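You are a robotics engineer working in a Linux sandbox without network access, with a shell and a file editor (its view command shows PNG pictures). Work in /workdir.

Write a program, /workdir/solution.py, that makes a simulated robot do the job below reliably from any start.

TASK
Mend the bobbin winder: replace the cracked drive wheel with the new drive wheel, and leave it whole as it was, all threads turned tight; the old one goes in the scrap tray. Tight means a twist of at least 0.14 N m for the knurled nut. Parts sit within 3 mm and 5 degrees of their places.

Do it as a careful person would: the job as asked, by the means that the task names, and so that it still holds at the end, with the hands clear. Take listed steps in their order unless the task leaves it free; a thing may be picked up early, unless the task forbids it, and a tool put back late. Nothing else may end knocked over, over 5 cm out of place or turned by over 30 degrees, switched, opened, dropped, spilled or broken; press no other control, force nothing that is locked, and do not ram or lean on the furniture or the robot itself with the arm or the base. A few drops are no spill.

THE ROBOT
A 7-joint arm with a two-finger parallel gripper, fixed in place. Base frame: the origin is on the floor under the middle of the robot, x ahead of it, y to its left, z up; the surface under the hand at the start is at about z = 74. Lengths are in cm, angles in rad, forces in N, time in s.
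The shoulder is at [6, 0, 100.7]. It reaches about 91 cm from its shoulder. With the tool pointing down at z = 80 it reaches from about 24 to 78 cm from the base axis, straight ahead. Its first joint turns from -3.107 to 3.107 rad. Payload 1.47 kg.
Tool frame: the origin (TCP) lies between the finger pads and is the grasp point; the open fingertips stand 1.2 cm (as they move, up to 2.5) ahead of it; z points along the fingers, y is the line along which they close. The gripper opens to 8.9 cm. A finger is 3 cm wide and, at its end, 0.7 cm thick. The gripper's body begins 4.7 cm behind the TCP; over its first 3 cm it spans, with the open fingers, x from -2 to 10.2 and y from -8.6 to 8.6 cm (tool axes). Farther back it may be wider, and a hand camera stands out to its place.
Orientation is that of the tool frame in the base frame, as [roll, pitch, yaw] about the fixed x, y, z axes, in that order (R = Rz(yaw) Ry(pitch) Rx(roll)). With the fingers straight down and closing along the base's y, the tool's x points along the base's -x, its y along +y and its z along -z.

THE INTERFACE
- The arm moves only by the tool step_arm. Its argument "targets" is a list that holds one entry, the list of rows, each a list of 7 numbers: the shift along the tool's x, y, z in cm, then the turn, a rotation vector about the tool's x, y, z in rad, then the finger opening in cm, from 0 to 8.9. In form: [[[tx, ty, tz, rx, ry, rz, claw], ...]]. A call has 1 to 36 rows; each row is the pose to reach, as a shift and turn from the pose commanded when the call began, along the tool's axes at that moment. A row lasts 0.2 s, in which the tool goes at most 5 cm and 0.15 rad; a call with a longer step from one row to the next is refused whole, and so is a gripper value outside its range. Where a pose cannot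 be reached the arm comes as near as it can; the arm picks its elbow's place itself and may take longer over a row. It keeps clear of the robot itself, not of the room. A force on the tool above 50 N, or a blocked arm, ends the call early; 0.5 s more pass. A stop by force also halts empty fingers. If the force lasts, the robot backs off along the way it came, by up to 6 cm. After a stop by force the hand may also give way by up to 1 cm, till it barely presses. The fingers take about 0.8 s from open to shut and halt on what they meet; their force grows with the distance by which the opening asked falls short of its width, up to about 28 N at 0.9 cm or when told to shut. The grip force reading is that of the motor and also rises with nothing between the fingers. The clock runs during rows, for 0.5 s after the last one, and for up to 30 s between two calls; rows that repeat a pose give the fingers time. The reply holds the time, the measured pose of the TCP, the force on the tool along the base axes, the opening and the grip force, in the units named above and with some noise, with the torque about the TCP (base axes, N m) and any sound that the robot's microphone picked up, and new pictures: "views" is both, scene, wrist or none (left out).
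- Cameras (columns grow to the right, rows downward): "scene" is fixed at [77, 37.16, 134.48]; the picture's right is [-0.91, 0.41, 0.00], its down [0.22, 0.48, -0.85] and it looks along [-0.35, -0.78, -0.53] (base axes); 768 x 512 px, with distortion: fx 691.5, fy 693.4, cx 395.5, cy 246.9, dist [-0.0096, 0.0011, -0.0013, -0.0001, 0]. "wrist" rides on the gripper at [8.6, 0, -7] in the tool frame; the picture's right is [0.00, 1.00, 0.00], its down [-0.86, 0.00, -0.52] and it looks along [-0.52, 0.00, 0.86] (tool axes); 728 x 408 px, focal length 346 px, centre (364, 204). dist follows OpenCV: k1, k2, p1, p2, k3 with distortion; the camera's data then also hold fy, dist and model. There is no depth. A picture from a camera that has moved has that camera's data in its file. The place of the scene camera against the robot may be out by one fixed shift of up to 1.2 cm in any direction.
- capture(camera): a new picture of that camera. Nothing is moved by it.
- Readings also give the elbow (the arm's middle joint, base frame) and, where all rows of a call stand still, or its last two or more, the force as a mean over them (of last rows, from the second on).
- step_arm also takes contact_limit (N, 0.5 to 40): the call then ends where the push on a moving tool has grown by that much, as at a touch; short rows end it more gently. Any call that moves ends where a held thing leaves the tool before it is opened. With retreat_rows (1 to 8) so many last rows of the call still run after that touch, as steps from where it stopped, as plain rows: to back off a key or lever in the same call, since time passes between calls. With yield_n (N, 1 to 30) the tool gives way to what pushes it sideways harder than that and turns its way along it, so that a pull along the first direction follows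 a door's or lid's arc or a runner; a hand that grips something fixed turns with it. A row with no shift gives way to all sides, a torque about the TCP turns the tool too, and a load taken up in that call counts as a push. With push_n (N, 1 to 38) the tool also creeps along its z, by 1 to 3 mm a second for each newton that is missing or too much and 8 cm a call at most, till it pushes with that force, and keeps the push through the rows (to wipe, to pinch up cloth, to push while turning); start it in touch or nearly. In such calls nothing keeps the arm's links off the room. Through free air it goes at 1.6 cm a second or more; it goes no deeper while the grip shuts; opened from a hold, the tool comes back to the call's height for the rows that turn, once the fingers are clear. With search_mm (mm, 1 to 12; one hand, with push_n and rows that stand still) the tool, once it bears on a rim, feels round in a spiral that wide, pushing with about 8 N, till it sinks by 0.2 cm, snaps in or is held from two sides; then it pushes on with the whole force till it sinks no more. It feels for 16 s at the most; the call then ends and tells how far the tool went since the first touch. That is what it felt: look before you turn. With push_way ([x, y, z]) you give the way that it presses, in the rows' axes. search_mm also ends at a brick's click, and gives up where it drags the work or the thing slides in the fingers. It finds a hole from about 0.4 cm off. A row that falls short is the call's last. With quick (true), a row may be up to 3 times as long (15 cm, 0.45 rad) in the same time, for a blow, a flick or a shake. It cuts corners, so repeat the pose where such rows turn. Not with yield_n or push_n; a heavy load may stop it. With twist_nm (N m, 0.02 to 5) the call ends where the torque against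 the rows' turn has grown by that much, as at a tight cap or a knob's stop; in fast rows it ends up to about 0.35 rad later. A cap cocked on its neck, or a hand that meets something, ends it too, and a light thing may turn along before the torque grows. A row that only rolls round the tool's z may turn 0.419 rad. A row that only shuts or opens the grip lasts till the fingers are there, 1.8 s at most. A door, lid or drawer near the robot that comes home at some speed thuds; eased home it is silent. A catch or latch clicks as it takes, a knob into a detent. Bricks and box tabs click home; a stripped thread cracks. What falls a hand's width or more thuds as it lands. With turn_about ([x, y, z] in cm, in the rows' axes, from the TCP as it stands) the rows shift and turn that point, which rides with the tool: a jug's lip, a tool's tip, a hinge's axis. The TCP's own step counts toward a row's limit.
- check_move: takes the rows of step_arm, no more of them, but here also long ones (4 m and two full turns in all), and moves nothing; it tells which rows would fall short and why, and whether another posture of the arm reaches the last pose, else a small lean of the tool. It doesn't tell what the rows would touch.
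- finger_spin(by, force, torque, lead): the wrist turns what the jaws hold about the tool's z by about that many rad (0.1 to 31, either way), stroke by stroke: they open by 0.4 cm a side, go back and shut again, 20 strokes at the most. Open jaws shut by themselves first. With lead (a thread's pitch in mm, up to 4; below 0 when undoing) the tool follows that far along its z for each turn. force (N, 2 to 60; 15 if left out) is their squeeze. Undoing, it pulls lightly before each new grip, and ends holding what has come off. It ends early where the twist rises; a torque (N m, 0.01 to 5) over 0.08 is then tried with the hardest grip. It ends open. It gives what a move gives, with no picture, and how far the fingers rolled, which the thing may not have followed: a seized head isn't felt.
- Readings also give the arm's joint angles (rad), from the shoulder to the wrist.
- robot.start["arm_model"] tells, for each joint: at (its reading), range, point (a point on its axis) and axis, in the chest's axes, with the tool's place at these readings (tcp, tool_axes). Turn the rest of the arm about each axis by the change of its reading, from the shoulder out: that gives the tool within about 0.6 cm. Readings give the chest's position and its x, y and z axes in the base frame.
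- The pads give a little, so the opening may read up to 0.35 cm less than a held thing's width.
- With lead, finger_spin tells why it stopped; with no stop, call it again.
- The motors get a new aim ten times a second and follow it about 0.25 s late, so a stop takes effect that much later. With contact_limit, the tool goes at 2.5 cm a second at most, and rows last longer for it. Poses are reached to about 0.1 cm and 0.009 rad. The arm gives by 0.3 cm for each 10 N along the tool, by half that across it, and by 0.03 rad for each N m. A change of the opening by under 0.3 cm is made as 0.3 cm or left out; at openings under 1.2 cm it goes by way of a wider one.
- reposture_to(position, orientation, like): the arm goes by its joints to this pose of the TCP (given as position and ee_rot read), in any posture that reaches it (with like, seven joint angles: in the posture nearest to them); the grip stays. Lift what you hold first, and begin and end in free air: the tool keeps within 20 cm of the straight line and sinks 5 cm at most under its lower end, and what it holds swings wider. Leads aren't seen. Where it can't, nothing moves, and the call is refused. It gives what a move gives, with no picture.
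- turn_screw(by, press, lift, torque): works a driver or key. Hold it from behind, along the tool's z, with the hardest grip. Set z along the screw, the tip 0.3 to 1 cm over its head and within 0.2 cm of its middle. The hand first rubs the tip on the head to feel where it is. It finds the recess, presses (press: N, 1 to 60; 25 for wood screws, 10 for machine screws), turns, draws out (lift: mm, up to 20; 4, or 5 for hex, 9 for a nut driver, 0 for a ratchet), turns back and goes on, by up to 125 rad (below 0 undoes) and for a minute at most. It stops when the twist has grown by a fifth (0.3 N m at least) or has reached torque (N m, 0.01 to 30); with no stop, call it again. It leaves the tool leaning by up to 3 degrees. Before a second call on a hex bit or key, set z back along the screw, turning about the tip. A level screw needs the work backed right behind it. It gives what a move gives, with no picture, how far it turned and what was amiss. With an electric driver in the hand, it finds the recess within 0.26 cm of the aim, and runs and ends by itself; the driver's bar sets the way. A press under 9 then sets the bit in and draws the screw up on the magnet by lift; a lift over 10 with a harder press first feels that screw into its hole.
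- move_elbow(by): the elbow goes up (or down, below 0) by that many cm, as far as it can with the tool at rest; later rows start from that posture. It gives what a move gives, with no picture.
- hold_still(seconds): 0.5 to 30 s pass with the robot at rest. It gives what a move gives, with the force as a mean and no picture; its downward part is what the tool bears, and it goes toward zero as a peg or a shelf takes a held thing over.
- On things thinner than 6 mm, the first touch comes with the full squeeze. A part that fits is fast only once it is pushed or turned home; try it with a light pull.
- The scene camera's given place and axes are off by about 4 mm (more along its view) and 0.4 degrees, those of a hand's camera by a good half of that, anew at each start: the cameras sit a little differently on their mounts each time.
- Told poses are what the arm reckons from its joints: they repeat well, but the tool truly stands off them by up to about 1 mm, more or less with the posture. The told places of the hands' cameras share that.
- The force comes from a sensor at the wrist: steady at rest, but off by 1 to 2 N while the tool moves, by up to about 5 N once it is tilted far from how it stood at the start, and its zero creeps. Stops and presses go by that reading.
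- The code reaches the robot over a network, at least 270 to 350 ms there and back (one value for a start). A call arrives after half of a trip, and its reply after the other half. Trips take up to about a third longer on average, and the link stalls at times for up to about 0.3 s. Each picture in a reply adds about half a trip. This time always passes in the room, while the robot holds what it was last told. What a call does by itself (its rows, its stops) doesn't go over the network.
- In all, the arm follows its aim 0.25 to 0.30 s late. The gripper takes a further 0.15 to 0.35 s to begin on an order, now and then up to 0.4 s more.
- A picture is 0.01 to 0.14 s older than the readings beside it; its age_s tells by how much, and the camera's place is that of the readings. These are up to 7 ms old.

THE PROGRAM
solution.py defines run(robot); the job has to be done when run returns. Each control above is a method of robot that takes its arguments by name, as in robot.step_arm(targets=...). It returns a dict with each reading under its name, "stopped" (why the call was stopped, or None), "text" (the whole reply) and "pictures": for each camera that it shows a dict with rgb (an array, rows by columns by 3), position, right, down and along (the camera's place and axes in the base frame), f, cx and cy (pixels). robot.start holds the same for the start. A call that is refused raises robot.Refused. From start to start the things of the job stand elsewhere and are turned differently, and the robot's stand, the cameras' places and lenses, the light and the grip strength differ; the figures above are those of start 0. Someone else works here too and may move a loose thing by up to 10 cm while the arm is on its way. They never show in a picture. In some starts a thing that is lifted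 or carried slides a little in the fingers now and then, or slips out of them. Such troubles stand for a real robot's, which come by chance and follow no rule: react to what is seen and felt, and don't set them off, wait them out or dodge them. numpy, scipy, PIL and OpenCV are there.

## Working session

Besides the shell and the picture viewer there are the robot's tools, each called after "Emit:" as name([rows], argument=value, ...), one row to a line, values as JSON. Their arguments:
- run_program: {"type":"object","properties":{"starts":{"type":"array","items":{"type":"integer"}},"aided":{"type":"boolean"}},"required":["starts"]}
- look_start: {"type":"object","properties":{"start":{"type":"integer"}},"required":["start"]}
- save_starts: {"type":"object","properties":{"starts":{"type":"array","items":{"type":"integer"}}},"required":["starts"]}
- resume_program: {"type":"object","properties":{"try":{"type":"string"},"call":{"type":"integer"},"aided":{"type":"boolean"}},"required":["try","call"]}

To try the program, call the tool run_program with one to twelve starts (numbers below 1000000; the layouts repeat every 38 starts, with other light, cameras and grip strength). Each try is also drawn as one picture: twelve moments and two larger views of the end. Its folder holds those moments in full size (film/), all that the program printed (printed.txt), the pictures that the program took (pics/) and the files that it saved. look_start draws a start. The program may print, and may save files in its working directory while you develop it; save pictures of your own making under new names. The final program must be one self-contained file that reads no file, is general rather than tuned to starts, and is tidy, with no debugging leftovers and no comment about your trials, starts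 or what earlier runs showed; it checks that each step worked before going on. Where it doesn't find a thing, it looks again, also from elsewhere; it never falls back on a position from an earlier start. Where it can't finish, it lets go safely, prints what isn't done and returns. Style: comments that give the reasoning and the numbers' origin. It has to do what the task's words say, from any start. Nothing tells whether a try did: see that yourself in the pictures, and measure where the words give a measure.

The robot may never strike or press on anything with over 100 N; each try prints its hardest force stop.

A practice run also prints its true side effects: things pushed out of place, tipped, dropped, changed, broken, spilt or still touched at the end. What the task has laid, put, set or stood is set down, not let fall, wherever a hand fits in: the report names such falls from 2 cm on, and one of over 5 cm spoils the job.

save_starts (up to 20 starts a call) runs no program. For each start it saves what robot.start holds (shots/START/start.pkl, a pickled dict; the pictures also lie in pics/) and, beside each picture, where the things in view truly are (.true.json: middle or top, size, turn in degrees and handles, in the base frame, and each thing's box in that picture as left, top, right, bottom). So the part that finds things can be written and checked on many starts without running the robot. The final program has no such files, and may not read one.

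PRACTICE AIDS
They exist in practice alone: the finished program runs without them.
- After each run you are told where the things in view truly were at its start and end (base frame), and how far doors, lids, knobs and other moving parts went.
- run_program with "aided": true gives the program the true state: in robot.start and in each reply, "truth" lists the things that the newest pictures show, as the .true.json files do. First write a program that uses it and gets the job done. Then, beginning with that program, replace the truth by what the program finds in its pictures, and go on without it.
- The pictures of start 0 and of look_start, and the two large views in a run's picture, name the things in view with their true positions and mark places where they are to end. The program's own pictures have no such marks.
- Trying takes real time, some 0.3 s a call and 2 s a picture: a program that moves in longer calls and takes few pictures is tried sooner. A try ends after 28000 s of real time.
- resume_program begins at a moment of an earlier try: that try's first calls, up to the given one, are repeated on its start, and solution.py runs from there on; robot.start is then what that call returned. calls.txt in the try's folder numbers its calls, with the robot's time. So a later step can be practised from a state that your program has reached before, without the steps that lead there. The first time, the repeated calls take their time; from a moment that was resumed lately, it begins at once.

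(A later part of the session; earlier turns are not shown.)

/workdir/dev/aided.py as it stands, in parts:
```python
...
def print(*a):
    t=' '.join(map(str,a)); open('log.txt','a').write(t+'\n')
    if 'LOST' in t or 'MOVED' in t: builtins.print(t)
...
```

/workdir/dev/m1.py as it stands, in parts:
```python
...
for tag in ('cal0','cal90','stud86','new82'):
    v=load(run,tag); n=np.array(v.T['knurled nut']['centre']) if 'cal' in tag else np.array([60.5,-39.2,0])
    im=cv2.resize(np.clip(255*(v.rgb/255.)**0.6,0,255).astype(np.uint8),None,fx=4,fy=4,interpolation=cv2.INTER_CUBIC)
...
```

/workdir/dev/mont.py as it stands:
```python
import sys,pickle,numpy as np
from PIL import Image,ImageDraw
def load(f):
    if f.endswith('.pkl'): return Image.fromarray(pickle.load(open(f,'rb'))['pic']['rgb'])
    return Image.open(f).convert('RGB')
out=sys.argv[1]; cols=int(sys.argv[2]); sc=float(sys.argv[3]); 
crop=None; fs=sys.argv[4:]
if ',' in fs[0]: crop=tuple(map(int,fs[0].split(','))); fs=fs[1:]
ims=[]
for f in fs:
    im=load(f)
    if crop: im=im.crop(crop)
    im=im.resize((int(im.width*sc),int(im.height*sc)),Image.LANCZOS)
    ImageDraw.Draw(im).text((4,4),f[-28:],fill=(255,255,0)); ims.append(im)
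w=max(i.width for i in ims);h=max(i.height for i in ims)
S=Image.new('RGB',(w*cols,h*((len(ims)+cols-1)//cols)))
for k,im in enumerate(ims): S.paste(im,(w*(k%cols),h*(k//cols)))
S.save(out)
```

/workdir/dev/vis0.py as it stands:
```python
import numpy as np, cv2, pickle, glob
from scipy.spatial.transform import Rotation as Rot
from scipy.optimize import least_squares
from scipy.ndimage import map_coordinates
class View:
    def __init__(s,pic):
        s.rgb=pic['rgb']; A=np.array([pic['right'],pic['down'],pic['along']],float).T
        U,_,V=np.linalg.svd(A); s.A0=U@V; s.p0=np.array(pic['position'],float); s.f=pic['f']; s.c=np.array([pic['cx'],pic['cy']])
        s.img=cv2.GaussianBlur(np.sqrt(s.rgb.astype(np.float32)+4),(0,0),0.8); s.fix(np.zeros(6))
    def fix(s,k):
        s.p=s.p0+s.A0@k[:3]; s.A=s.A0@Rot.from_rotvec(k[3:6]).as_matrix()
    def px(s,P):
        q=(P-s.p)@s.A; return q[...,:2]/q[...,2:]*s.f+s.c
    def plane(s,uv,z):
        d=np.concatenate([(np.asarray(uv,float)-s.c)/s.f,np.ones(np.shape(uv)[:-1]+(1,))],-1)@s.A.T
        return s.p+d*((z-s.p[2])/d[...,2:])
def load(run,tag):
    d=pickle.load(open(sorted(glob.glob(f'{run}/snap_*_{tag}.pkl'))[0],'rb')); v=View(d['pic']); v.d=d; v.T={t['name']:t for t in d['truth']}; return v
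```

View /tmp/a.png

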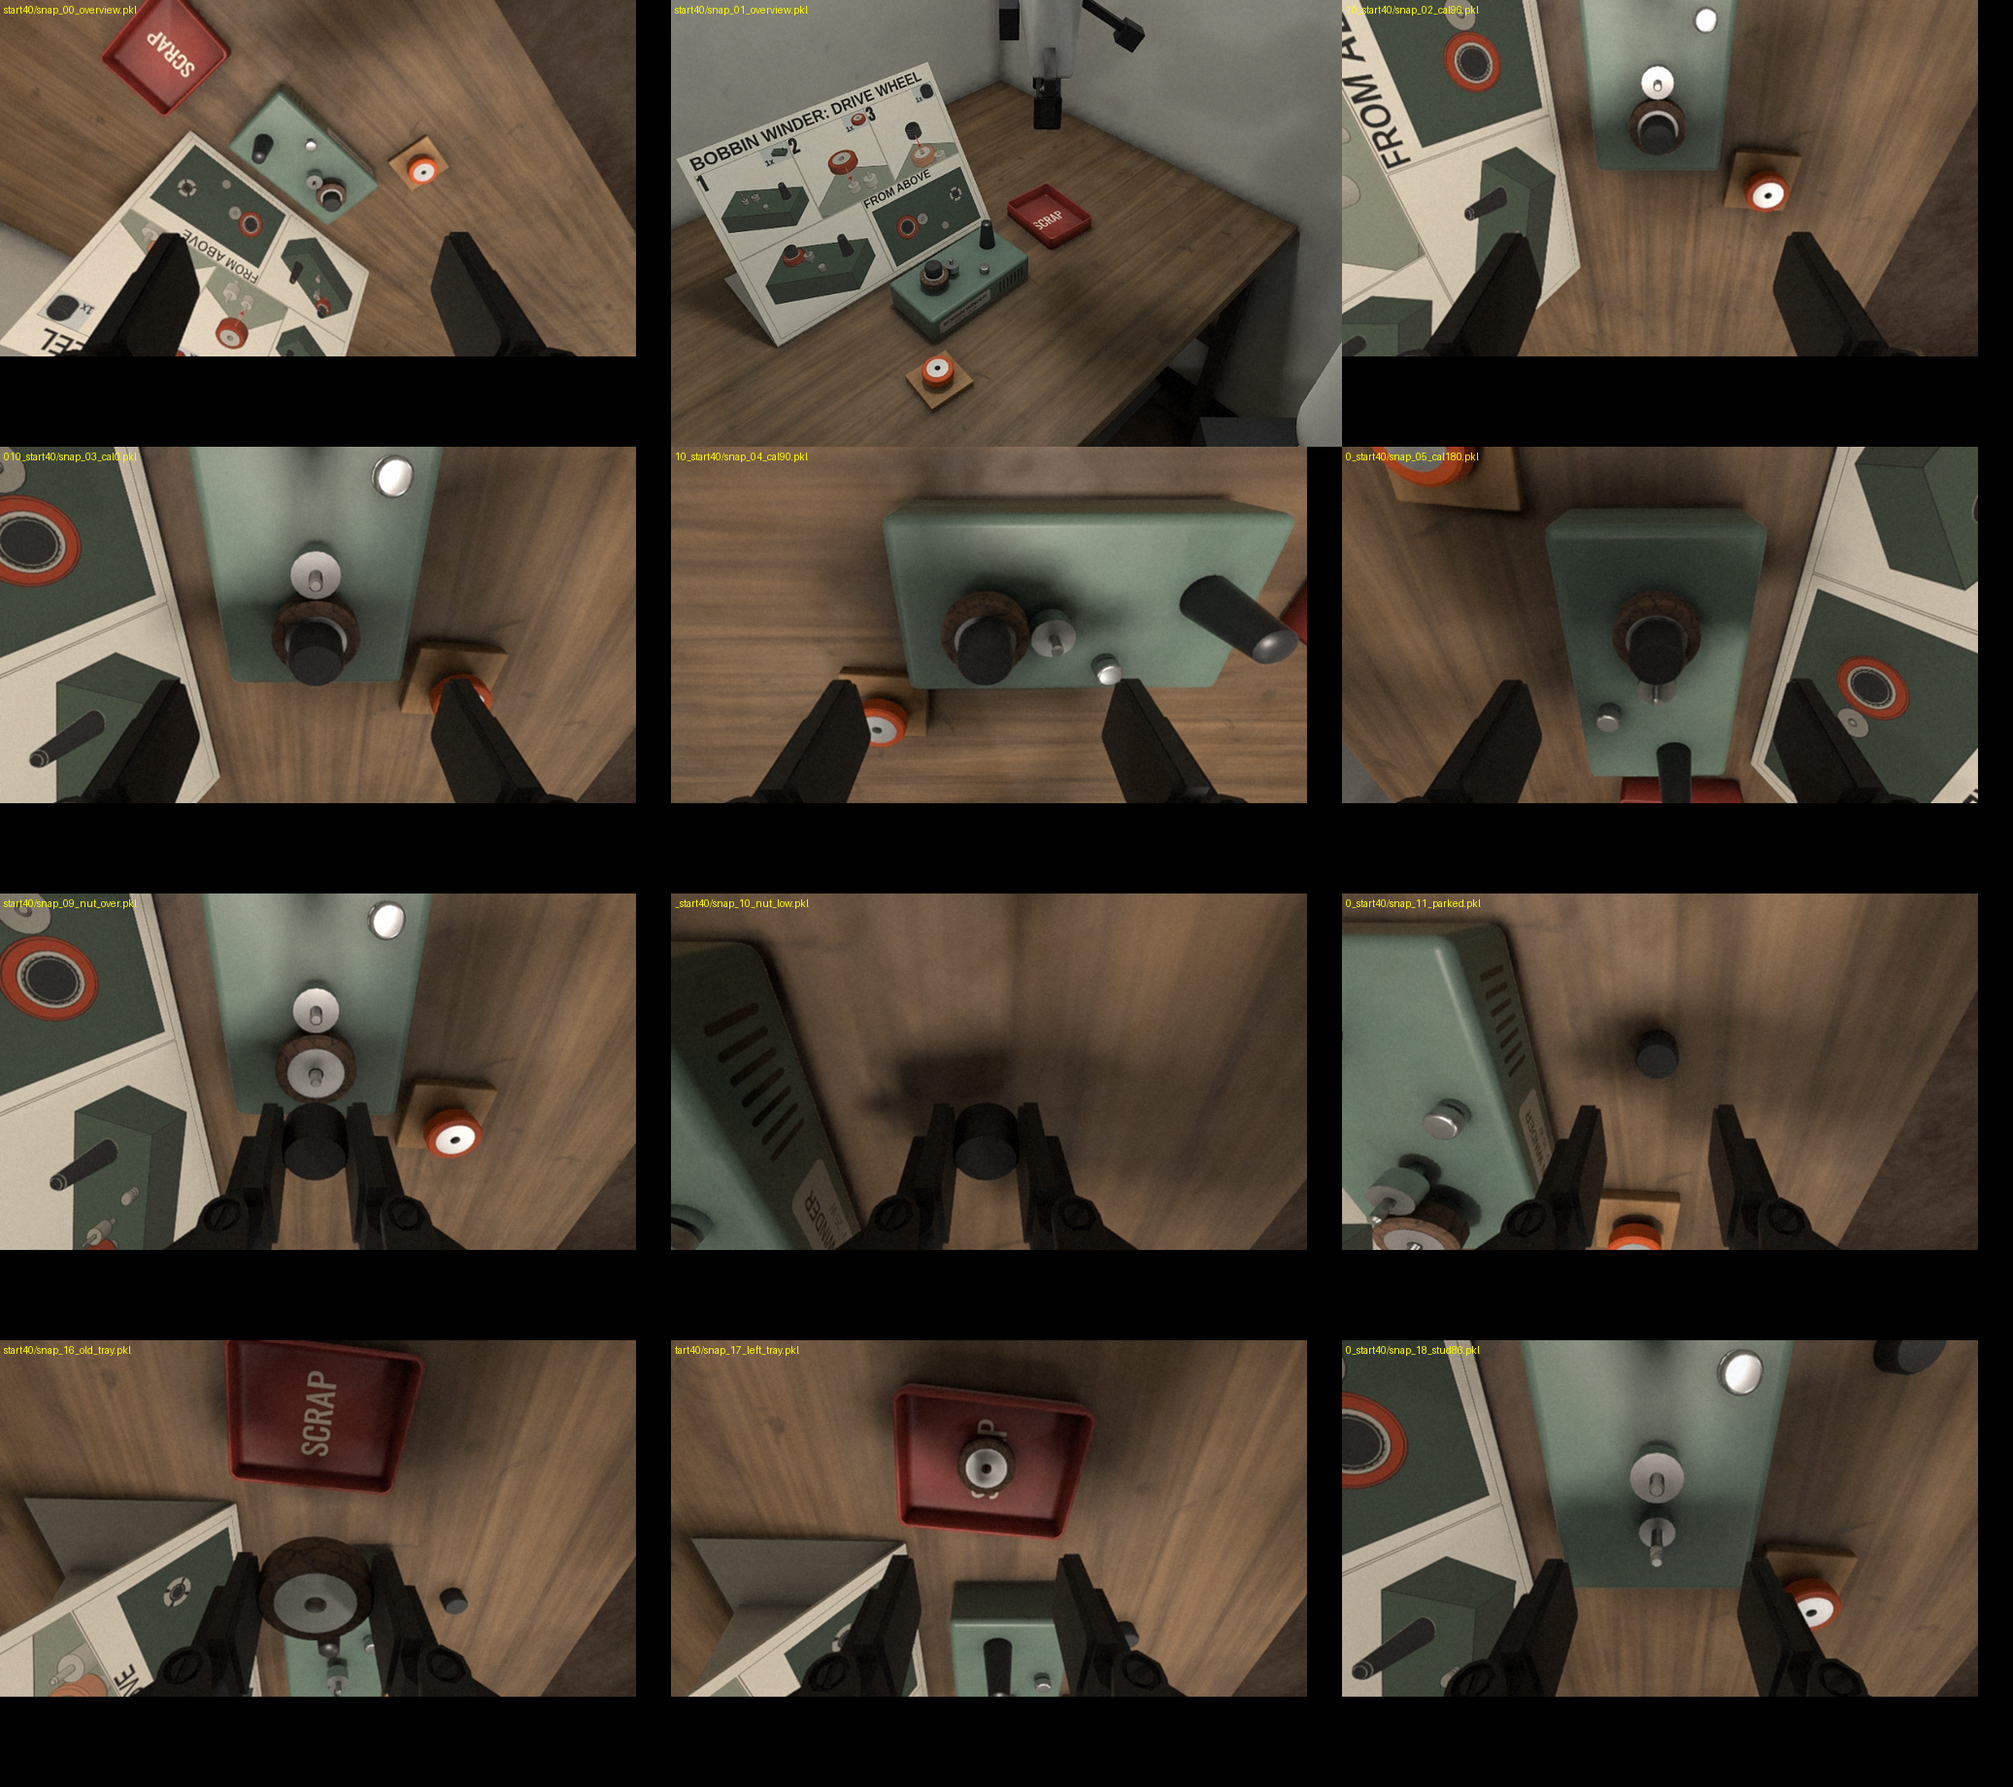

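View /tmp/b.png

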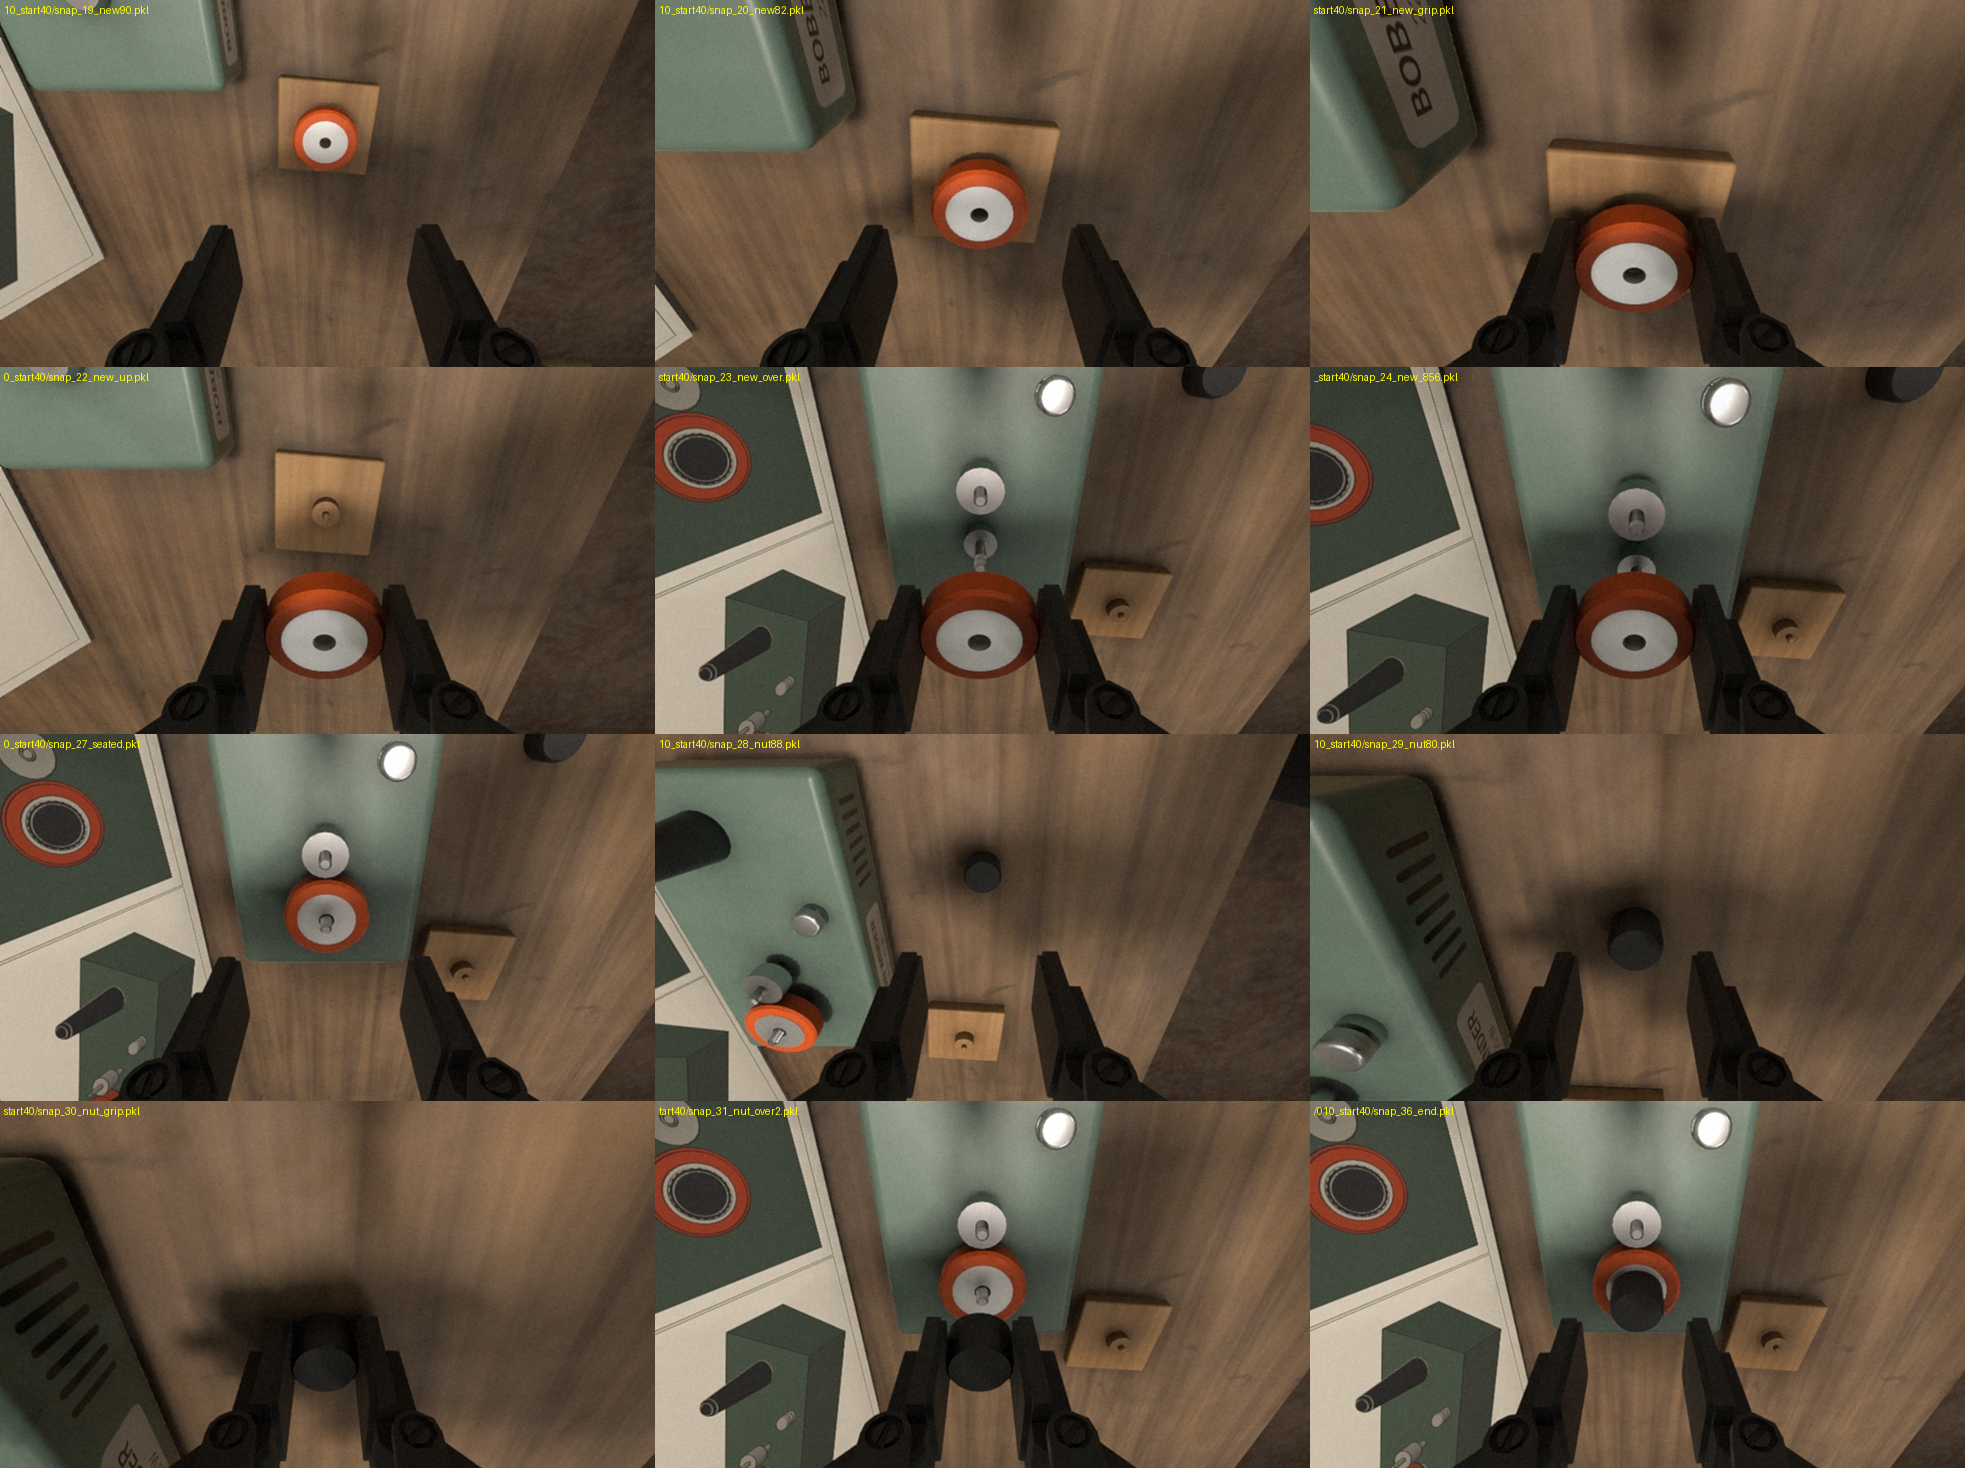

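```bash
cd /workdir; cat > dev/z1.py <<'E'
import sys; sys.path.insert(0,'dev')
from vis0 import *
from PIL import Image
ims=[]
for run,tag,box in [('runs/010_start54','cal0',(290,80,440,300)),('runs/010_start54','nut_over',(290,80,440,340)),('runs/010_start54','stud86',(290,80,440,300)),('runs/010_start54','seated',(290,80,440,300)),
   ('runs/010_start50','cal0',(290,80,440,300)),('runs/010_start50','nut_over',(290,80,440,340)),('runs/010_start50','new82',(290,120,440,340)),('runs/010_start50','nut80',(290,120,440,340))]:
    v=load(run,tag); x0,y0,x1,y1=box
    im=np.clip(255*(v.rgb[y0:y0+260,x0:x1]/255.)**0.55,0,255).astype(np.uint8)
    ims.append(cv2.resize(im,None,fx=3.2,fy=3.2,interpolation=cv2.INTER_CUBIC))
Image.fromarray(np.vstack([np.hstack(ims[:4]),np.hstack(ims[4:])])).save('/tmp/a.png')
E
python dev/z1.py; python dev/mont.py /tmp/b.png 4 0.66 runs/0{09,10}_start*/snap_03_cal0.pkl
```

```text
(no output)
```

View /tmp/a.png

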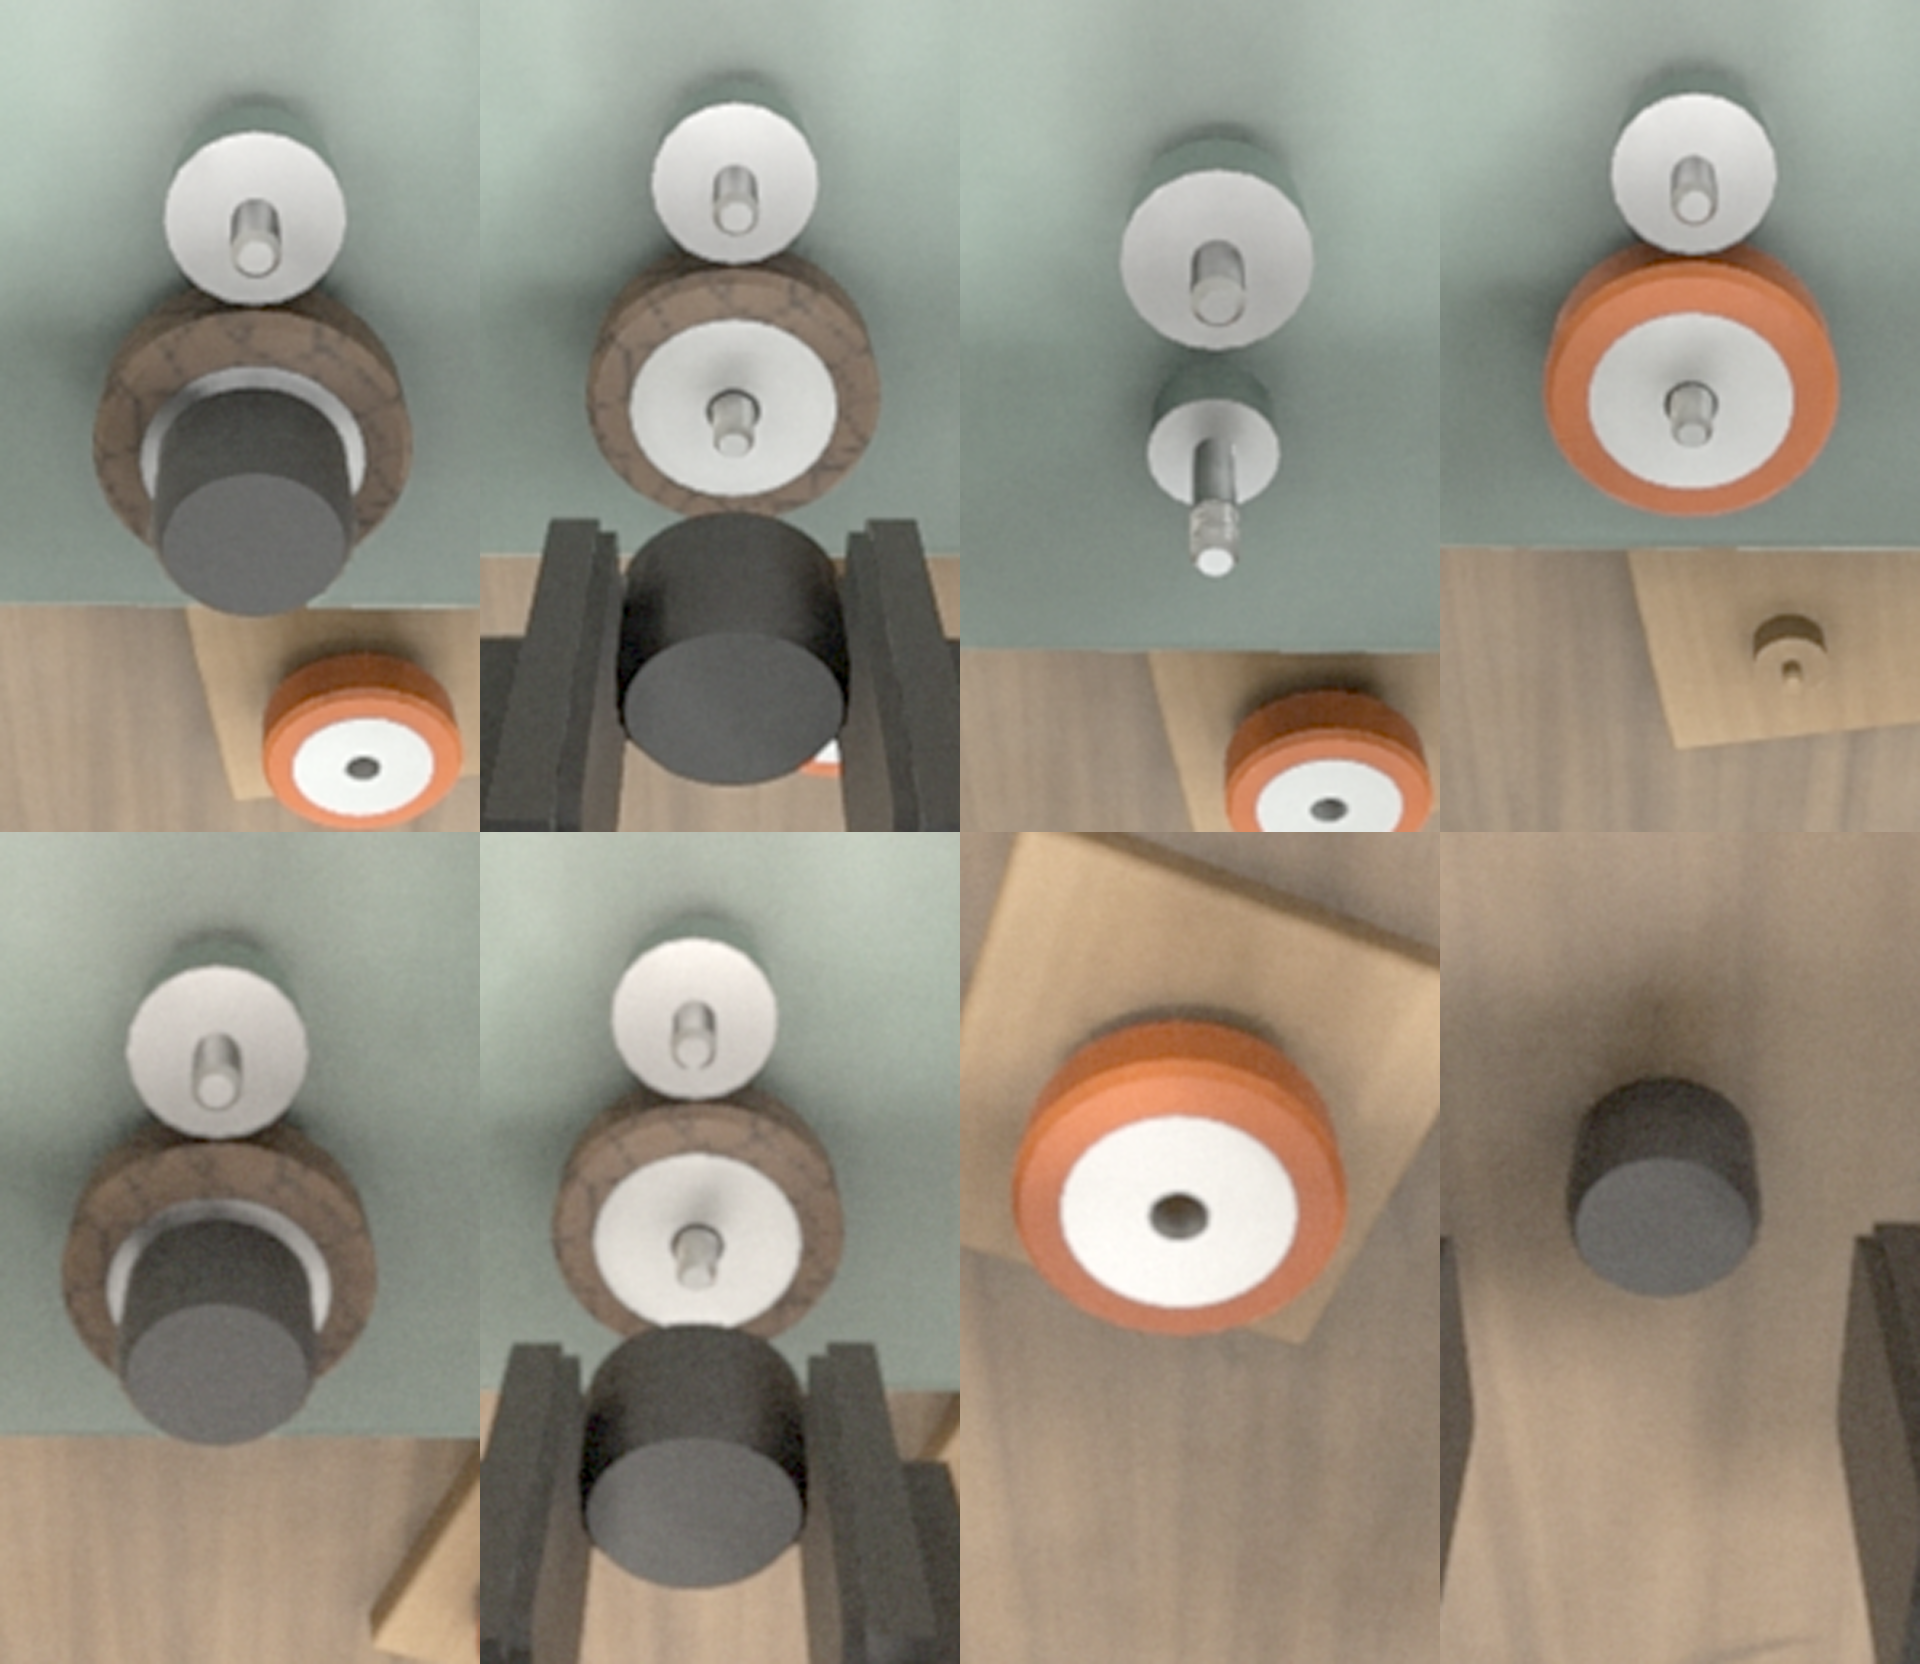

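View /tmp/b.png

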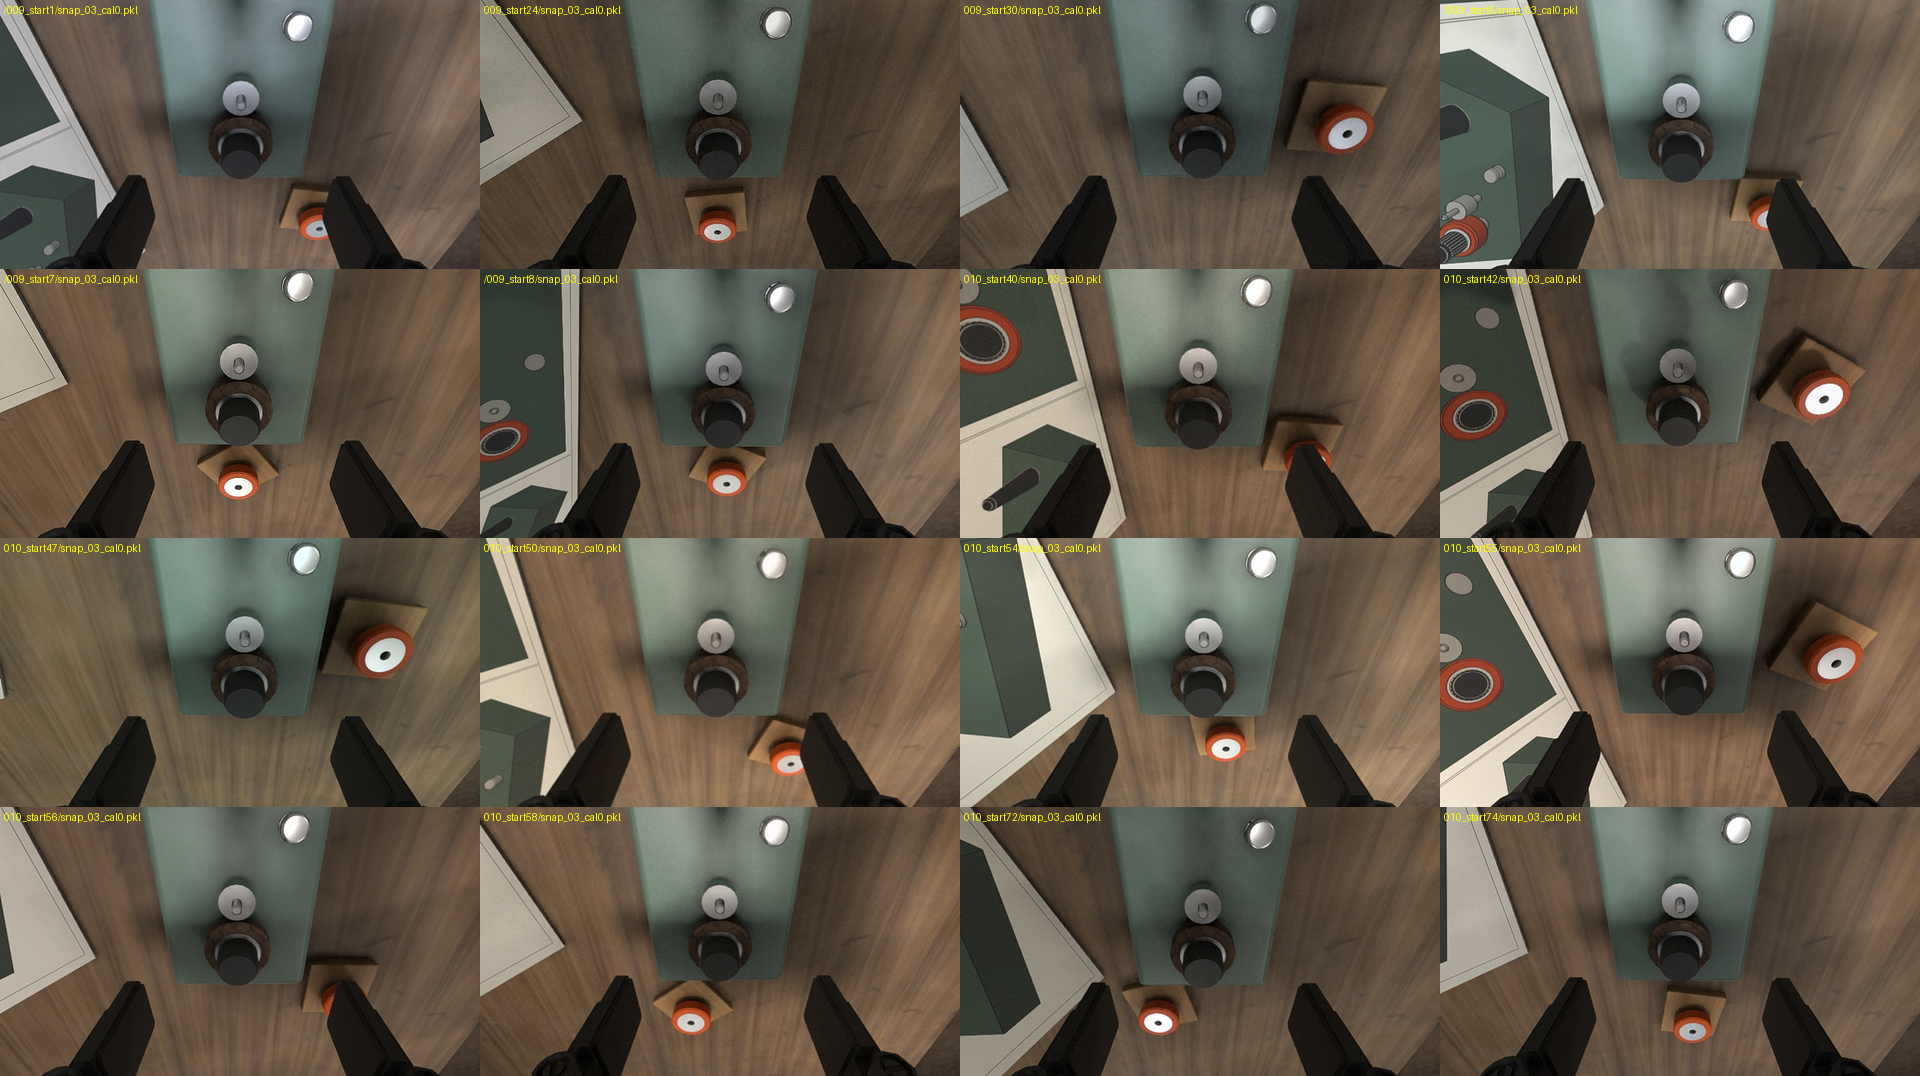

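```bash
cd /workdir; cat > dev/vis1.py <<'E'
import numpy as np, cv2, pickle, glob
from scipy.spatial.transform import Rotation as Rot
from scipy.optimize import least_squares
Z=np.array([0,0,1.])
class View:
    def __init__(s,pic,mount=np.zeros(6)):
        s.rgb=pic['rgb']
        U,_,V=np.linalg.svd(np.array([pic['right'],pic['down'],pic['along']],float).T)
        s.told=(np.array(pic['position'],float),U@V)
        s.f=np.array([pic['f'],pic.get('fy',pic['f'])]); s.c=np.array([pic['cx'],pic['cy']])
        s.tone=cv2.GaussianBlur(np.sqrt(s.rgb.astype(np.float32)+4),(0,0),0.8); s.correct(mount)
    def correct(s,k):
        p,A=s.told; s.eye=p+A@k[:3]; s.axes=A@Rot.from_rotvec(k[3:6]).as_matrix()
    def px(s,P):
        q=(P-s.eye)@s.axes; return q[...,:2]/np.maximum(q[...,2:],1e-3)*s.f+s.c
    def plane(s,uv,z):
        d=np.concatenate([(np.asarray(uv,float)-s.c)/s.f,np.ones(np.shape(uv)[:-1]+(1,))],-1)@s.axes.T
        return s.eye+d*((z-s.eye[2])/d[...,2:])
    def sample(s,img,uv):
        uv=uv.astype(np.float32); return cv2.remap(img,uv[...,0],uv[...,1],cv2.INTER_LINEAR,borderMode=cv2.BORDER_REPLICATE)
def load(run,tag,mount=np.zeros(6),k=0):
    d=pickle.load(open(sorted(glob.glob(f'{run}/snap_*_{tag}.pkl'))[k],'rb')); v=View(d['pic'],mount); v.d=d; v.T={t['name']:t for t in d['truth']}; return v
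RUNS=sorted(glob.glob('runs/009_start*')+glob.glob('runs/010_start*'))
ALL,NEAR,FAR=0,1,-1
def place(local,pose):
    c,s=np.cos(pose[3]),np.sin(pose[3]); return local@np.array([[c,s,0],[-s,c,0],[0,0,1]])+pose[:3]
def rim_points(view,rims,solids,pose):
    c,s=np.cos(pose[3]),np.sin(pose[3]); eye=np.array([[c,s,0],[-s,c,0],[0,0,1]])@(view.eye-pose[:3])
    P=[];O=[];I=[]
    for i,(x,z,r,side) in enumerate(rims):
        a=np.linspace(0,2*np.pi,int(24+24*r),endpoint=False); out=np.c_[np.cos(a),np.sin(a),0*a]; p=r*out+[x,0,z]
        keep=side*np.sum(out*(eye-p),1)>=0
        for (sx,lo,hi,sr) in solids:
            if hi<=z+0.3: continue
            t=(np.linspace(max(lo,z),hi,6)-z)/(eye[2]-z)
            q=p[:,None,:2]+t[None,:,None]*(eye-p)[:,None,:2]
            d=np.linalg.norm(q-[sx,0],axis=2)
            own=(sx==x and lo-0.01<=z<=hi)
            if not own: keep&=d.min(1)>sr+0.1
        P.append(p[keep]);O.append(out[keep]);I.append(np.full(keep.sum(),i))
    return np.vstack(P),np.vstack(O),np.concatenate(I)
def normals(view,P,O,pose):
    uv=view.px(place(P,pose)); t=view.px(place(P+0.01*np.cross(Z,O),pose))-uv
    n=np.c_[-t[:,1],t[:,0]]; return uv,n/np.linalg.norm(n,axis=1,keepdims=True)
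def contrast(view,uv,n):
    return np.linalg.norm(view.sample(view.tone,uv+n)-view.sample(view.tone,uv-n),axis=-1)
def coarse(view,rims,solids,pose,reach):
    P,O,_=rim_points(view,rims,solids,pose); _,n=normals(view,P,O,pose)
    step=np.linalg.norm(view.eye-pose[:3])/view.f[0]*1.5
    g=np.arange(-reach,reach+step,step); shifts=np.array([[x,y,0] for x in g for y in g])
    uv=view.px(place(P,pose)[None]+shifts[:,None])
    sc=np.sqrt(contrast(view,uv,n[None])).mean(1)
    return pose+np.r_[shifts[sc.argmax()],0]
def match(view,rims,solids,pose,reach):
    P,O,I=rim_points(view,rims,solids,pose); uv,n=normals(view,P,O,pose)
    t=np.arange(-reach,reach+.01,0.25)
    c=contrast(view,uv[:,None]+t[None,:,None]*n[:,None],n[:,None])
    k=c.argmax(1); ok=(k>0)&(k<len(t)-1)
    w=np.clip(c-0.7*c.max(1,keepdims=True),0,None); tt=(w@t)/np.maximum(w.sum(1),1e-6)
    h,wd=view.rgb.shape[:2]; ok&=(uv>3).all(1)&(uv<[wd-4,h-4]).all(1)
    st=c.max(1); ok&=st>0.5
    return dict(P=P[ok],O=O[ok],I=I[ok],uv=(uv+tt[:,None]*n)[ok],n=n[ok],w=np.minimum(st[ok]/2,1),N=len(P))
def misses(view,m,pose): return np.sum((view.px(place(m['P'],pose))-m['uv'])*m['n'],1)
def fit(view,rims,solids,guess,reach,sig=(9,9,0.3,0.1)):
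    guess=np.array(guess,float); pose=coarse(view,rims,solids,guess,reach) if reach else guess
    for r in (4,3,2):
        m=match(view,rims,solids,pose,r)
        pose=least_squares(lambda p:np.r_[misses(view,m,p)*m['w'],(p-guess)/sig*0.5],pose,loss='soft_l1',f_scale=0.5).x
    return pose,m,np.sum(np.abs(misses(view,m,pose))<1)/m['N']
E
cat > dev/b1.py <<'E'
import sys; sys.path.insert(0,'dev')
from vis1 import *
import time
# heights over 80.2 (wheel's underside)
G=dict(idler=[3.4,1.1,1.15,ALL],hub=[0,1.4,1.5,ALL],tyre_far=[0,1.25,2.2,FAR],tyre_near=[0,0.15,2.2,NEAR],nut_far=[0,3.1,1.26,FAR],nut_near=[0,1.5,1.26,NEAR],collar=[0,0,0.9,ALL],bore=[0,1.4,0.39,ALL],nut_top=[0,3.2,1.16,NEAR])
S=dict(idler=(3.4,-1,1.1,1.15),pin=(3.4,1.1,2.3,.32),wheel=(0,0,1.4,2.2),nut=(0,1.4,3.2,1.27),stud=(0,0,2.3,0.32))
sets={'cal':(['idler','hub','tyre_far','tyre_near','nut_far','nut_near','nut_top'],['idler','pin','wheel','nut']),
 'old':(['idler','hub','tyre_far','tyre_near'],['idler','pin','wheel','stud']),
 'stud':(['idler','collar'],['idler','pin','stud'])}
tags={'cal96':'cal','cal0':'cal','cal90':'cal','cal180':'cal','cal180h':'cal','old88':'old','old85':'old','stud86':'stud'}
names=list(G)
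for it in range(2):
  obs=[]
  for ri,run in enumerate(RUNS):
    nut=None
    for tag,st in tags.items():
        try: v=load(run,tag)
        except IndexError: continue
        if nut is None: nut=v.T['knurled nut']['centre']
        rims=[G[k] for k in sets[st][0]]; sol=[S[k] for k in sets[st][1]]
        pose,m,q=fit(v,rims,sol,[nut[0],nut[1],80.2,np.radians(225)],0.8)
        if it==1 and ri<3: print(run,tag,np.round(pose-[nut[0],nut[1],80.2,np.radians(225)],2),round(q,2))
        m['K']=np.array([names.index(k) for k in sets[st][0]])[m['I']]; v.tone=None
        obs.append((ri,st,v,m,nut))
  g0=np.array([G[k][:3] for k in names],float); nr=len(RUNS)
  def unpack(x): return g0+x[:g0.size].reshape(-1,3)*np.array([[k=='idler',k!='hub',1] for k in names]),x[g0.size:].reshape(nr,11)
  def res(x):
    g,y=unpack(x); out=[x[:g0.size]/0.3]
    for ri,st,v,m,nut in obs:
        v.correct(y[ri,:6]); d=y[ri,6:8] if st=='cal' else y[ri,8:10]
        pose=np.array([nut[0]+d[0],nut[1]+d[1],80.2,np.radians(225)+y[ri,10]]); gg=g[m['K']]
        P=m['O']*gg[:,2:3]+np.c_[gg[:,0],0*gg[:,0],gg[:,1]]
        out.append(np.sum((v.px(place(P,pose))-m['uv'])*m['n'],1)*m['w'])
    out.append((y/[.2,.2,.2,.004,.004,.004,.1,.1,.1,.1,.03]*0.5).ravel())
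    return np.concatenate(out)
  t=time.time(); r=least_squares(res,np.zeros(g0.size+nr*11),loss='soft_l1',f_scale=0.5,max_nfev=12,x_scale='jac')
  g,y=unpack(r.x); print(time.time()-t,np.median(np.abs(r.fun)))
  for k,n in enumerate(names): G[n][:3]=g[k]; print(n,np.round(g[k],3))
np.set_printoptions(linewidth=200,suppress=True); print(np.round(y,3)); print(y.mean(0).round(3),y.std(0).round(3))
pickle.dump({r:y[i] for i,r in enumerate(RUNS)},open('dev/mounts.pkl','wb'))
E
time python dev/b1.py
```

```text
18.616286277770996 0.1947431448275651
idler [3.365 1.106 1.102]
hub [0.    1.4   1.505]
tyre_far [0.    1.181 2.179]
tyre_near [0.    0.192 2.183]
nut_far [0.    3.083 1.201]
nut_near [0.    1.486 1.269]
collar [ 0.    -0.011  0.9  ]
bore [0.   1.4  0.39]
nut_top [0.    3.259 1.121]
runs/009_start1 cal96 [ 0.08 -0.01  0.04 -0.01] 0.82
runs/009_start1 cal0 [ 0.09  0.01 -0.08 -0.01] 0.88
runs/009_start1 cal90 [-0.01  0.09 -0.08 -0.01] 0.76
runs/009_start1 cal180 [-0.12 -0.01 -0.09 -0.01] 0.73
runs/009_start1 cal180h [-0.11 -0.02 -0.13 -0.01] 0.74
runs/009_start1 old88 [ 0.08  0.   -0.04 -0.01] 0.99
runs/009_start1 old85 [ 0.1  -0.01 -0.06 -0.01] 0.99
runs/009_start1 stud86 [ 0.08 -0.01 -0.06 -0.01] 1.0
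runs/009_start24 cal96 [-0.06 -0.26  0.2  -0.  ] 0.8
runs/009_start24 cal0 [-0.06 -0.2   0.14  0.  ] 0.87
runs/009_start24 cal90 [ 0.1  -0.29  0.11  0.  ] 0.79
runs/009_start24 cal180 [ 0.21 -0.13  0.15 -0.  ] 0.74
runs/009_start24 cal180h [ 0.21 -0.16  0.11  0.  ] 0.77
runs/009_start24 old88 [-0.04 -0.24  0.12 -0.  ] 0.99
runs/009_start24 old85 [-0.07 -0.2   0.11 -0.  ] 1.0
runs/009_start24 stud86 [-0.04 -0.15  0.1   0.  ] 1.0
runs/009_start30 cal96 [-0.38 -0.14  0.41  0.  ] 0.79
runs/009_start30 cal0 [-0.31 -0.1   0.31  0.  ] 0.86
runs/009_start30 cal90 [ 0.06 -0.36  0.31  0.  ] 0.81
runs/009_start30 cal180 [0.34 0.05 0.3  0.  ] 0.69
runs/009_start30 cal180h [ 0.32  0.04  0.29 -0.  ] 0.74
runs/009_start30 old88 [-0.37 -0.1   0.3   0.  ] 0.98
runs/009_start30 old85 [-0.35 -0.1   0.3   0.  ] 1.0
runs/009_start30 stud86 [-0.34 -0.1   0.29 -0.  ] 1.0
18.9554545879364 0.18496693003500764
idler [3.368 1.101 1.104]
hub [0.    1.4   1.509]
tyre_far [0.    1.178 2.18 ]
tyre_near [0.    0.184 2.183]
nut_far [0.    3.094 1.191]
nut_near [0.   1.48 1.27]
collar [0.    0.    0.905]
bore [0.   1.4  0.39]
nut_top [0.    3.239 1.109]
[[ 0.031 -0.002 -0.108  0.001  0.002 -0.004 -0.005 -0.001  0.005  0.    -0.002]
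 [-0.036 -0.023  0.148 -0.003 -0.002  0.012  0.078 -0.178  0.065 -0.19  -0.012]
 [-0.092  0.01   0.403 -0.004 -0.006  0.006  0.    -0.032 -0.035 -0.034 -0.007]
 [-0.01  -0.077  0.177  0.001 -0.     0.002  0.004 -0.058  0.018 -0.055 -0.003]
 [-0.055  0.206  0.418 -0.002 -0.003  0.008 -0.06   0.028 -0.072  0.036 -0.007]
 [-0.07  -0.007 -0.267 -0.001 -0.004  0.005  0.02  -0.059  0.009 -0.041 -0.004]
 [ 0.071  0.045  0.406  0.     0.005  0.008  0.014 -0.022  0.033 -0.033 -0.006]
 [ 0.059  0.041 -0.128 -0.006  0.004 -0.001 -0.065  0.061 -0.065  0.054  0.   ]
 [-0.087 -0.065  0.411 -0.001 -0.004  0.004 -0.085 -0.083  0.     0.    -0.003]
 [ 0.138  0.037 -0.012  0.004  0.008 -0.01   0.112  0.066  0.104  0.057  0.012]
 [-0.082 -0.042  0.078  0.001 -0.005  0.004 -0.053 -0.008 -0.051 -0.028 -0.006]
 [-0.087  0.063 -0.141 -0.001 -0.005  0.01   0.072  0.084  0.08   0.087 -0.007]
 [-0.02   0.033  0.26  -0.003 -0.001  0.003 -0.009 -0.009  0.003 -0.01   0.002]
 [-0.069  0.125 -0.418 -0.008 -0.003  0.01   0.081 -0.007  0.135 -0.016 -0.005]
 [-0.075 -0.032  0.041  0.    -0.004  0.005  0.016  0.026  0.011  0.027 -0.009]
 [ 0.026  0.165 -0.215 -0.001  0.001 -0.005  0.029 -0.055  0.     0.     0.003]]
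[-0.022  0.03   0.066 -0.002 -0.001  0.004  0.009 -0.015  0.015 -0.009 -0.003] [0.067 0.077 0.259 0.003 0.004 0.006 0.055 0.063 0.056 0.061 0.006]
real	0m43.674s
user	0m49.157s
sys	0m1.952s
```

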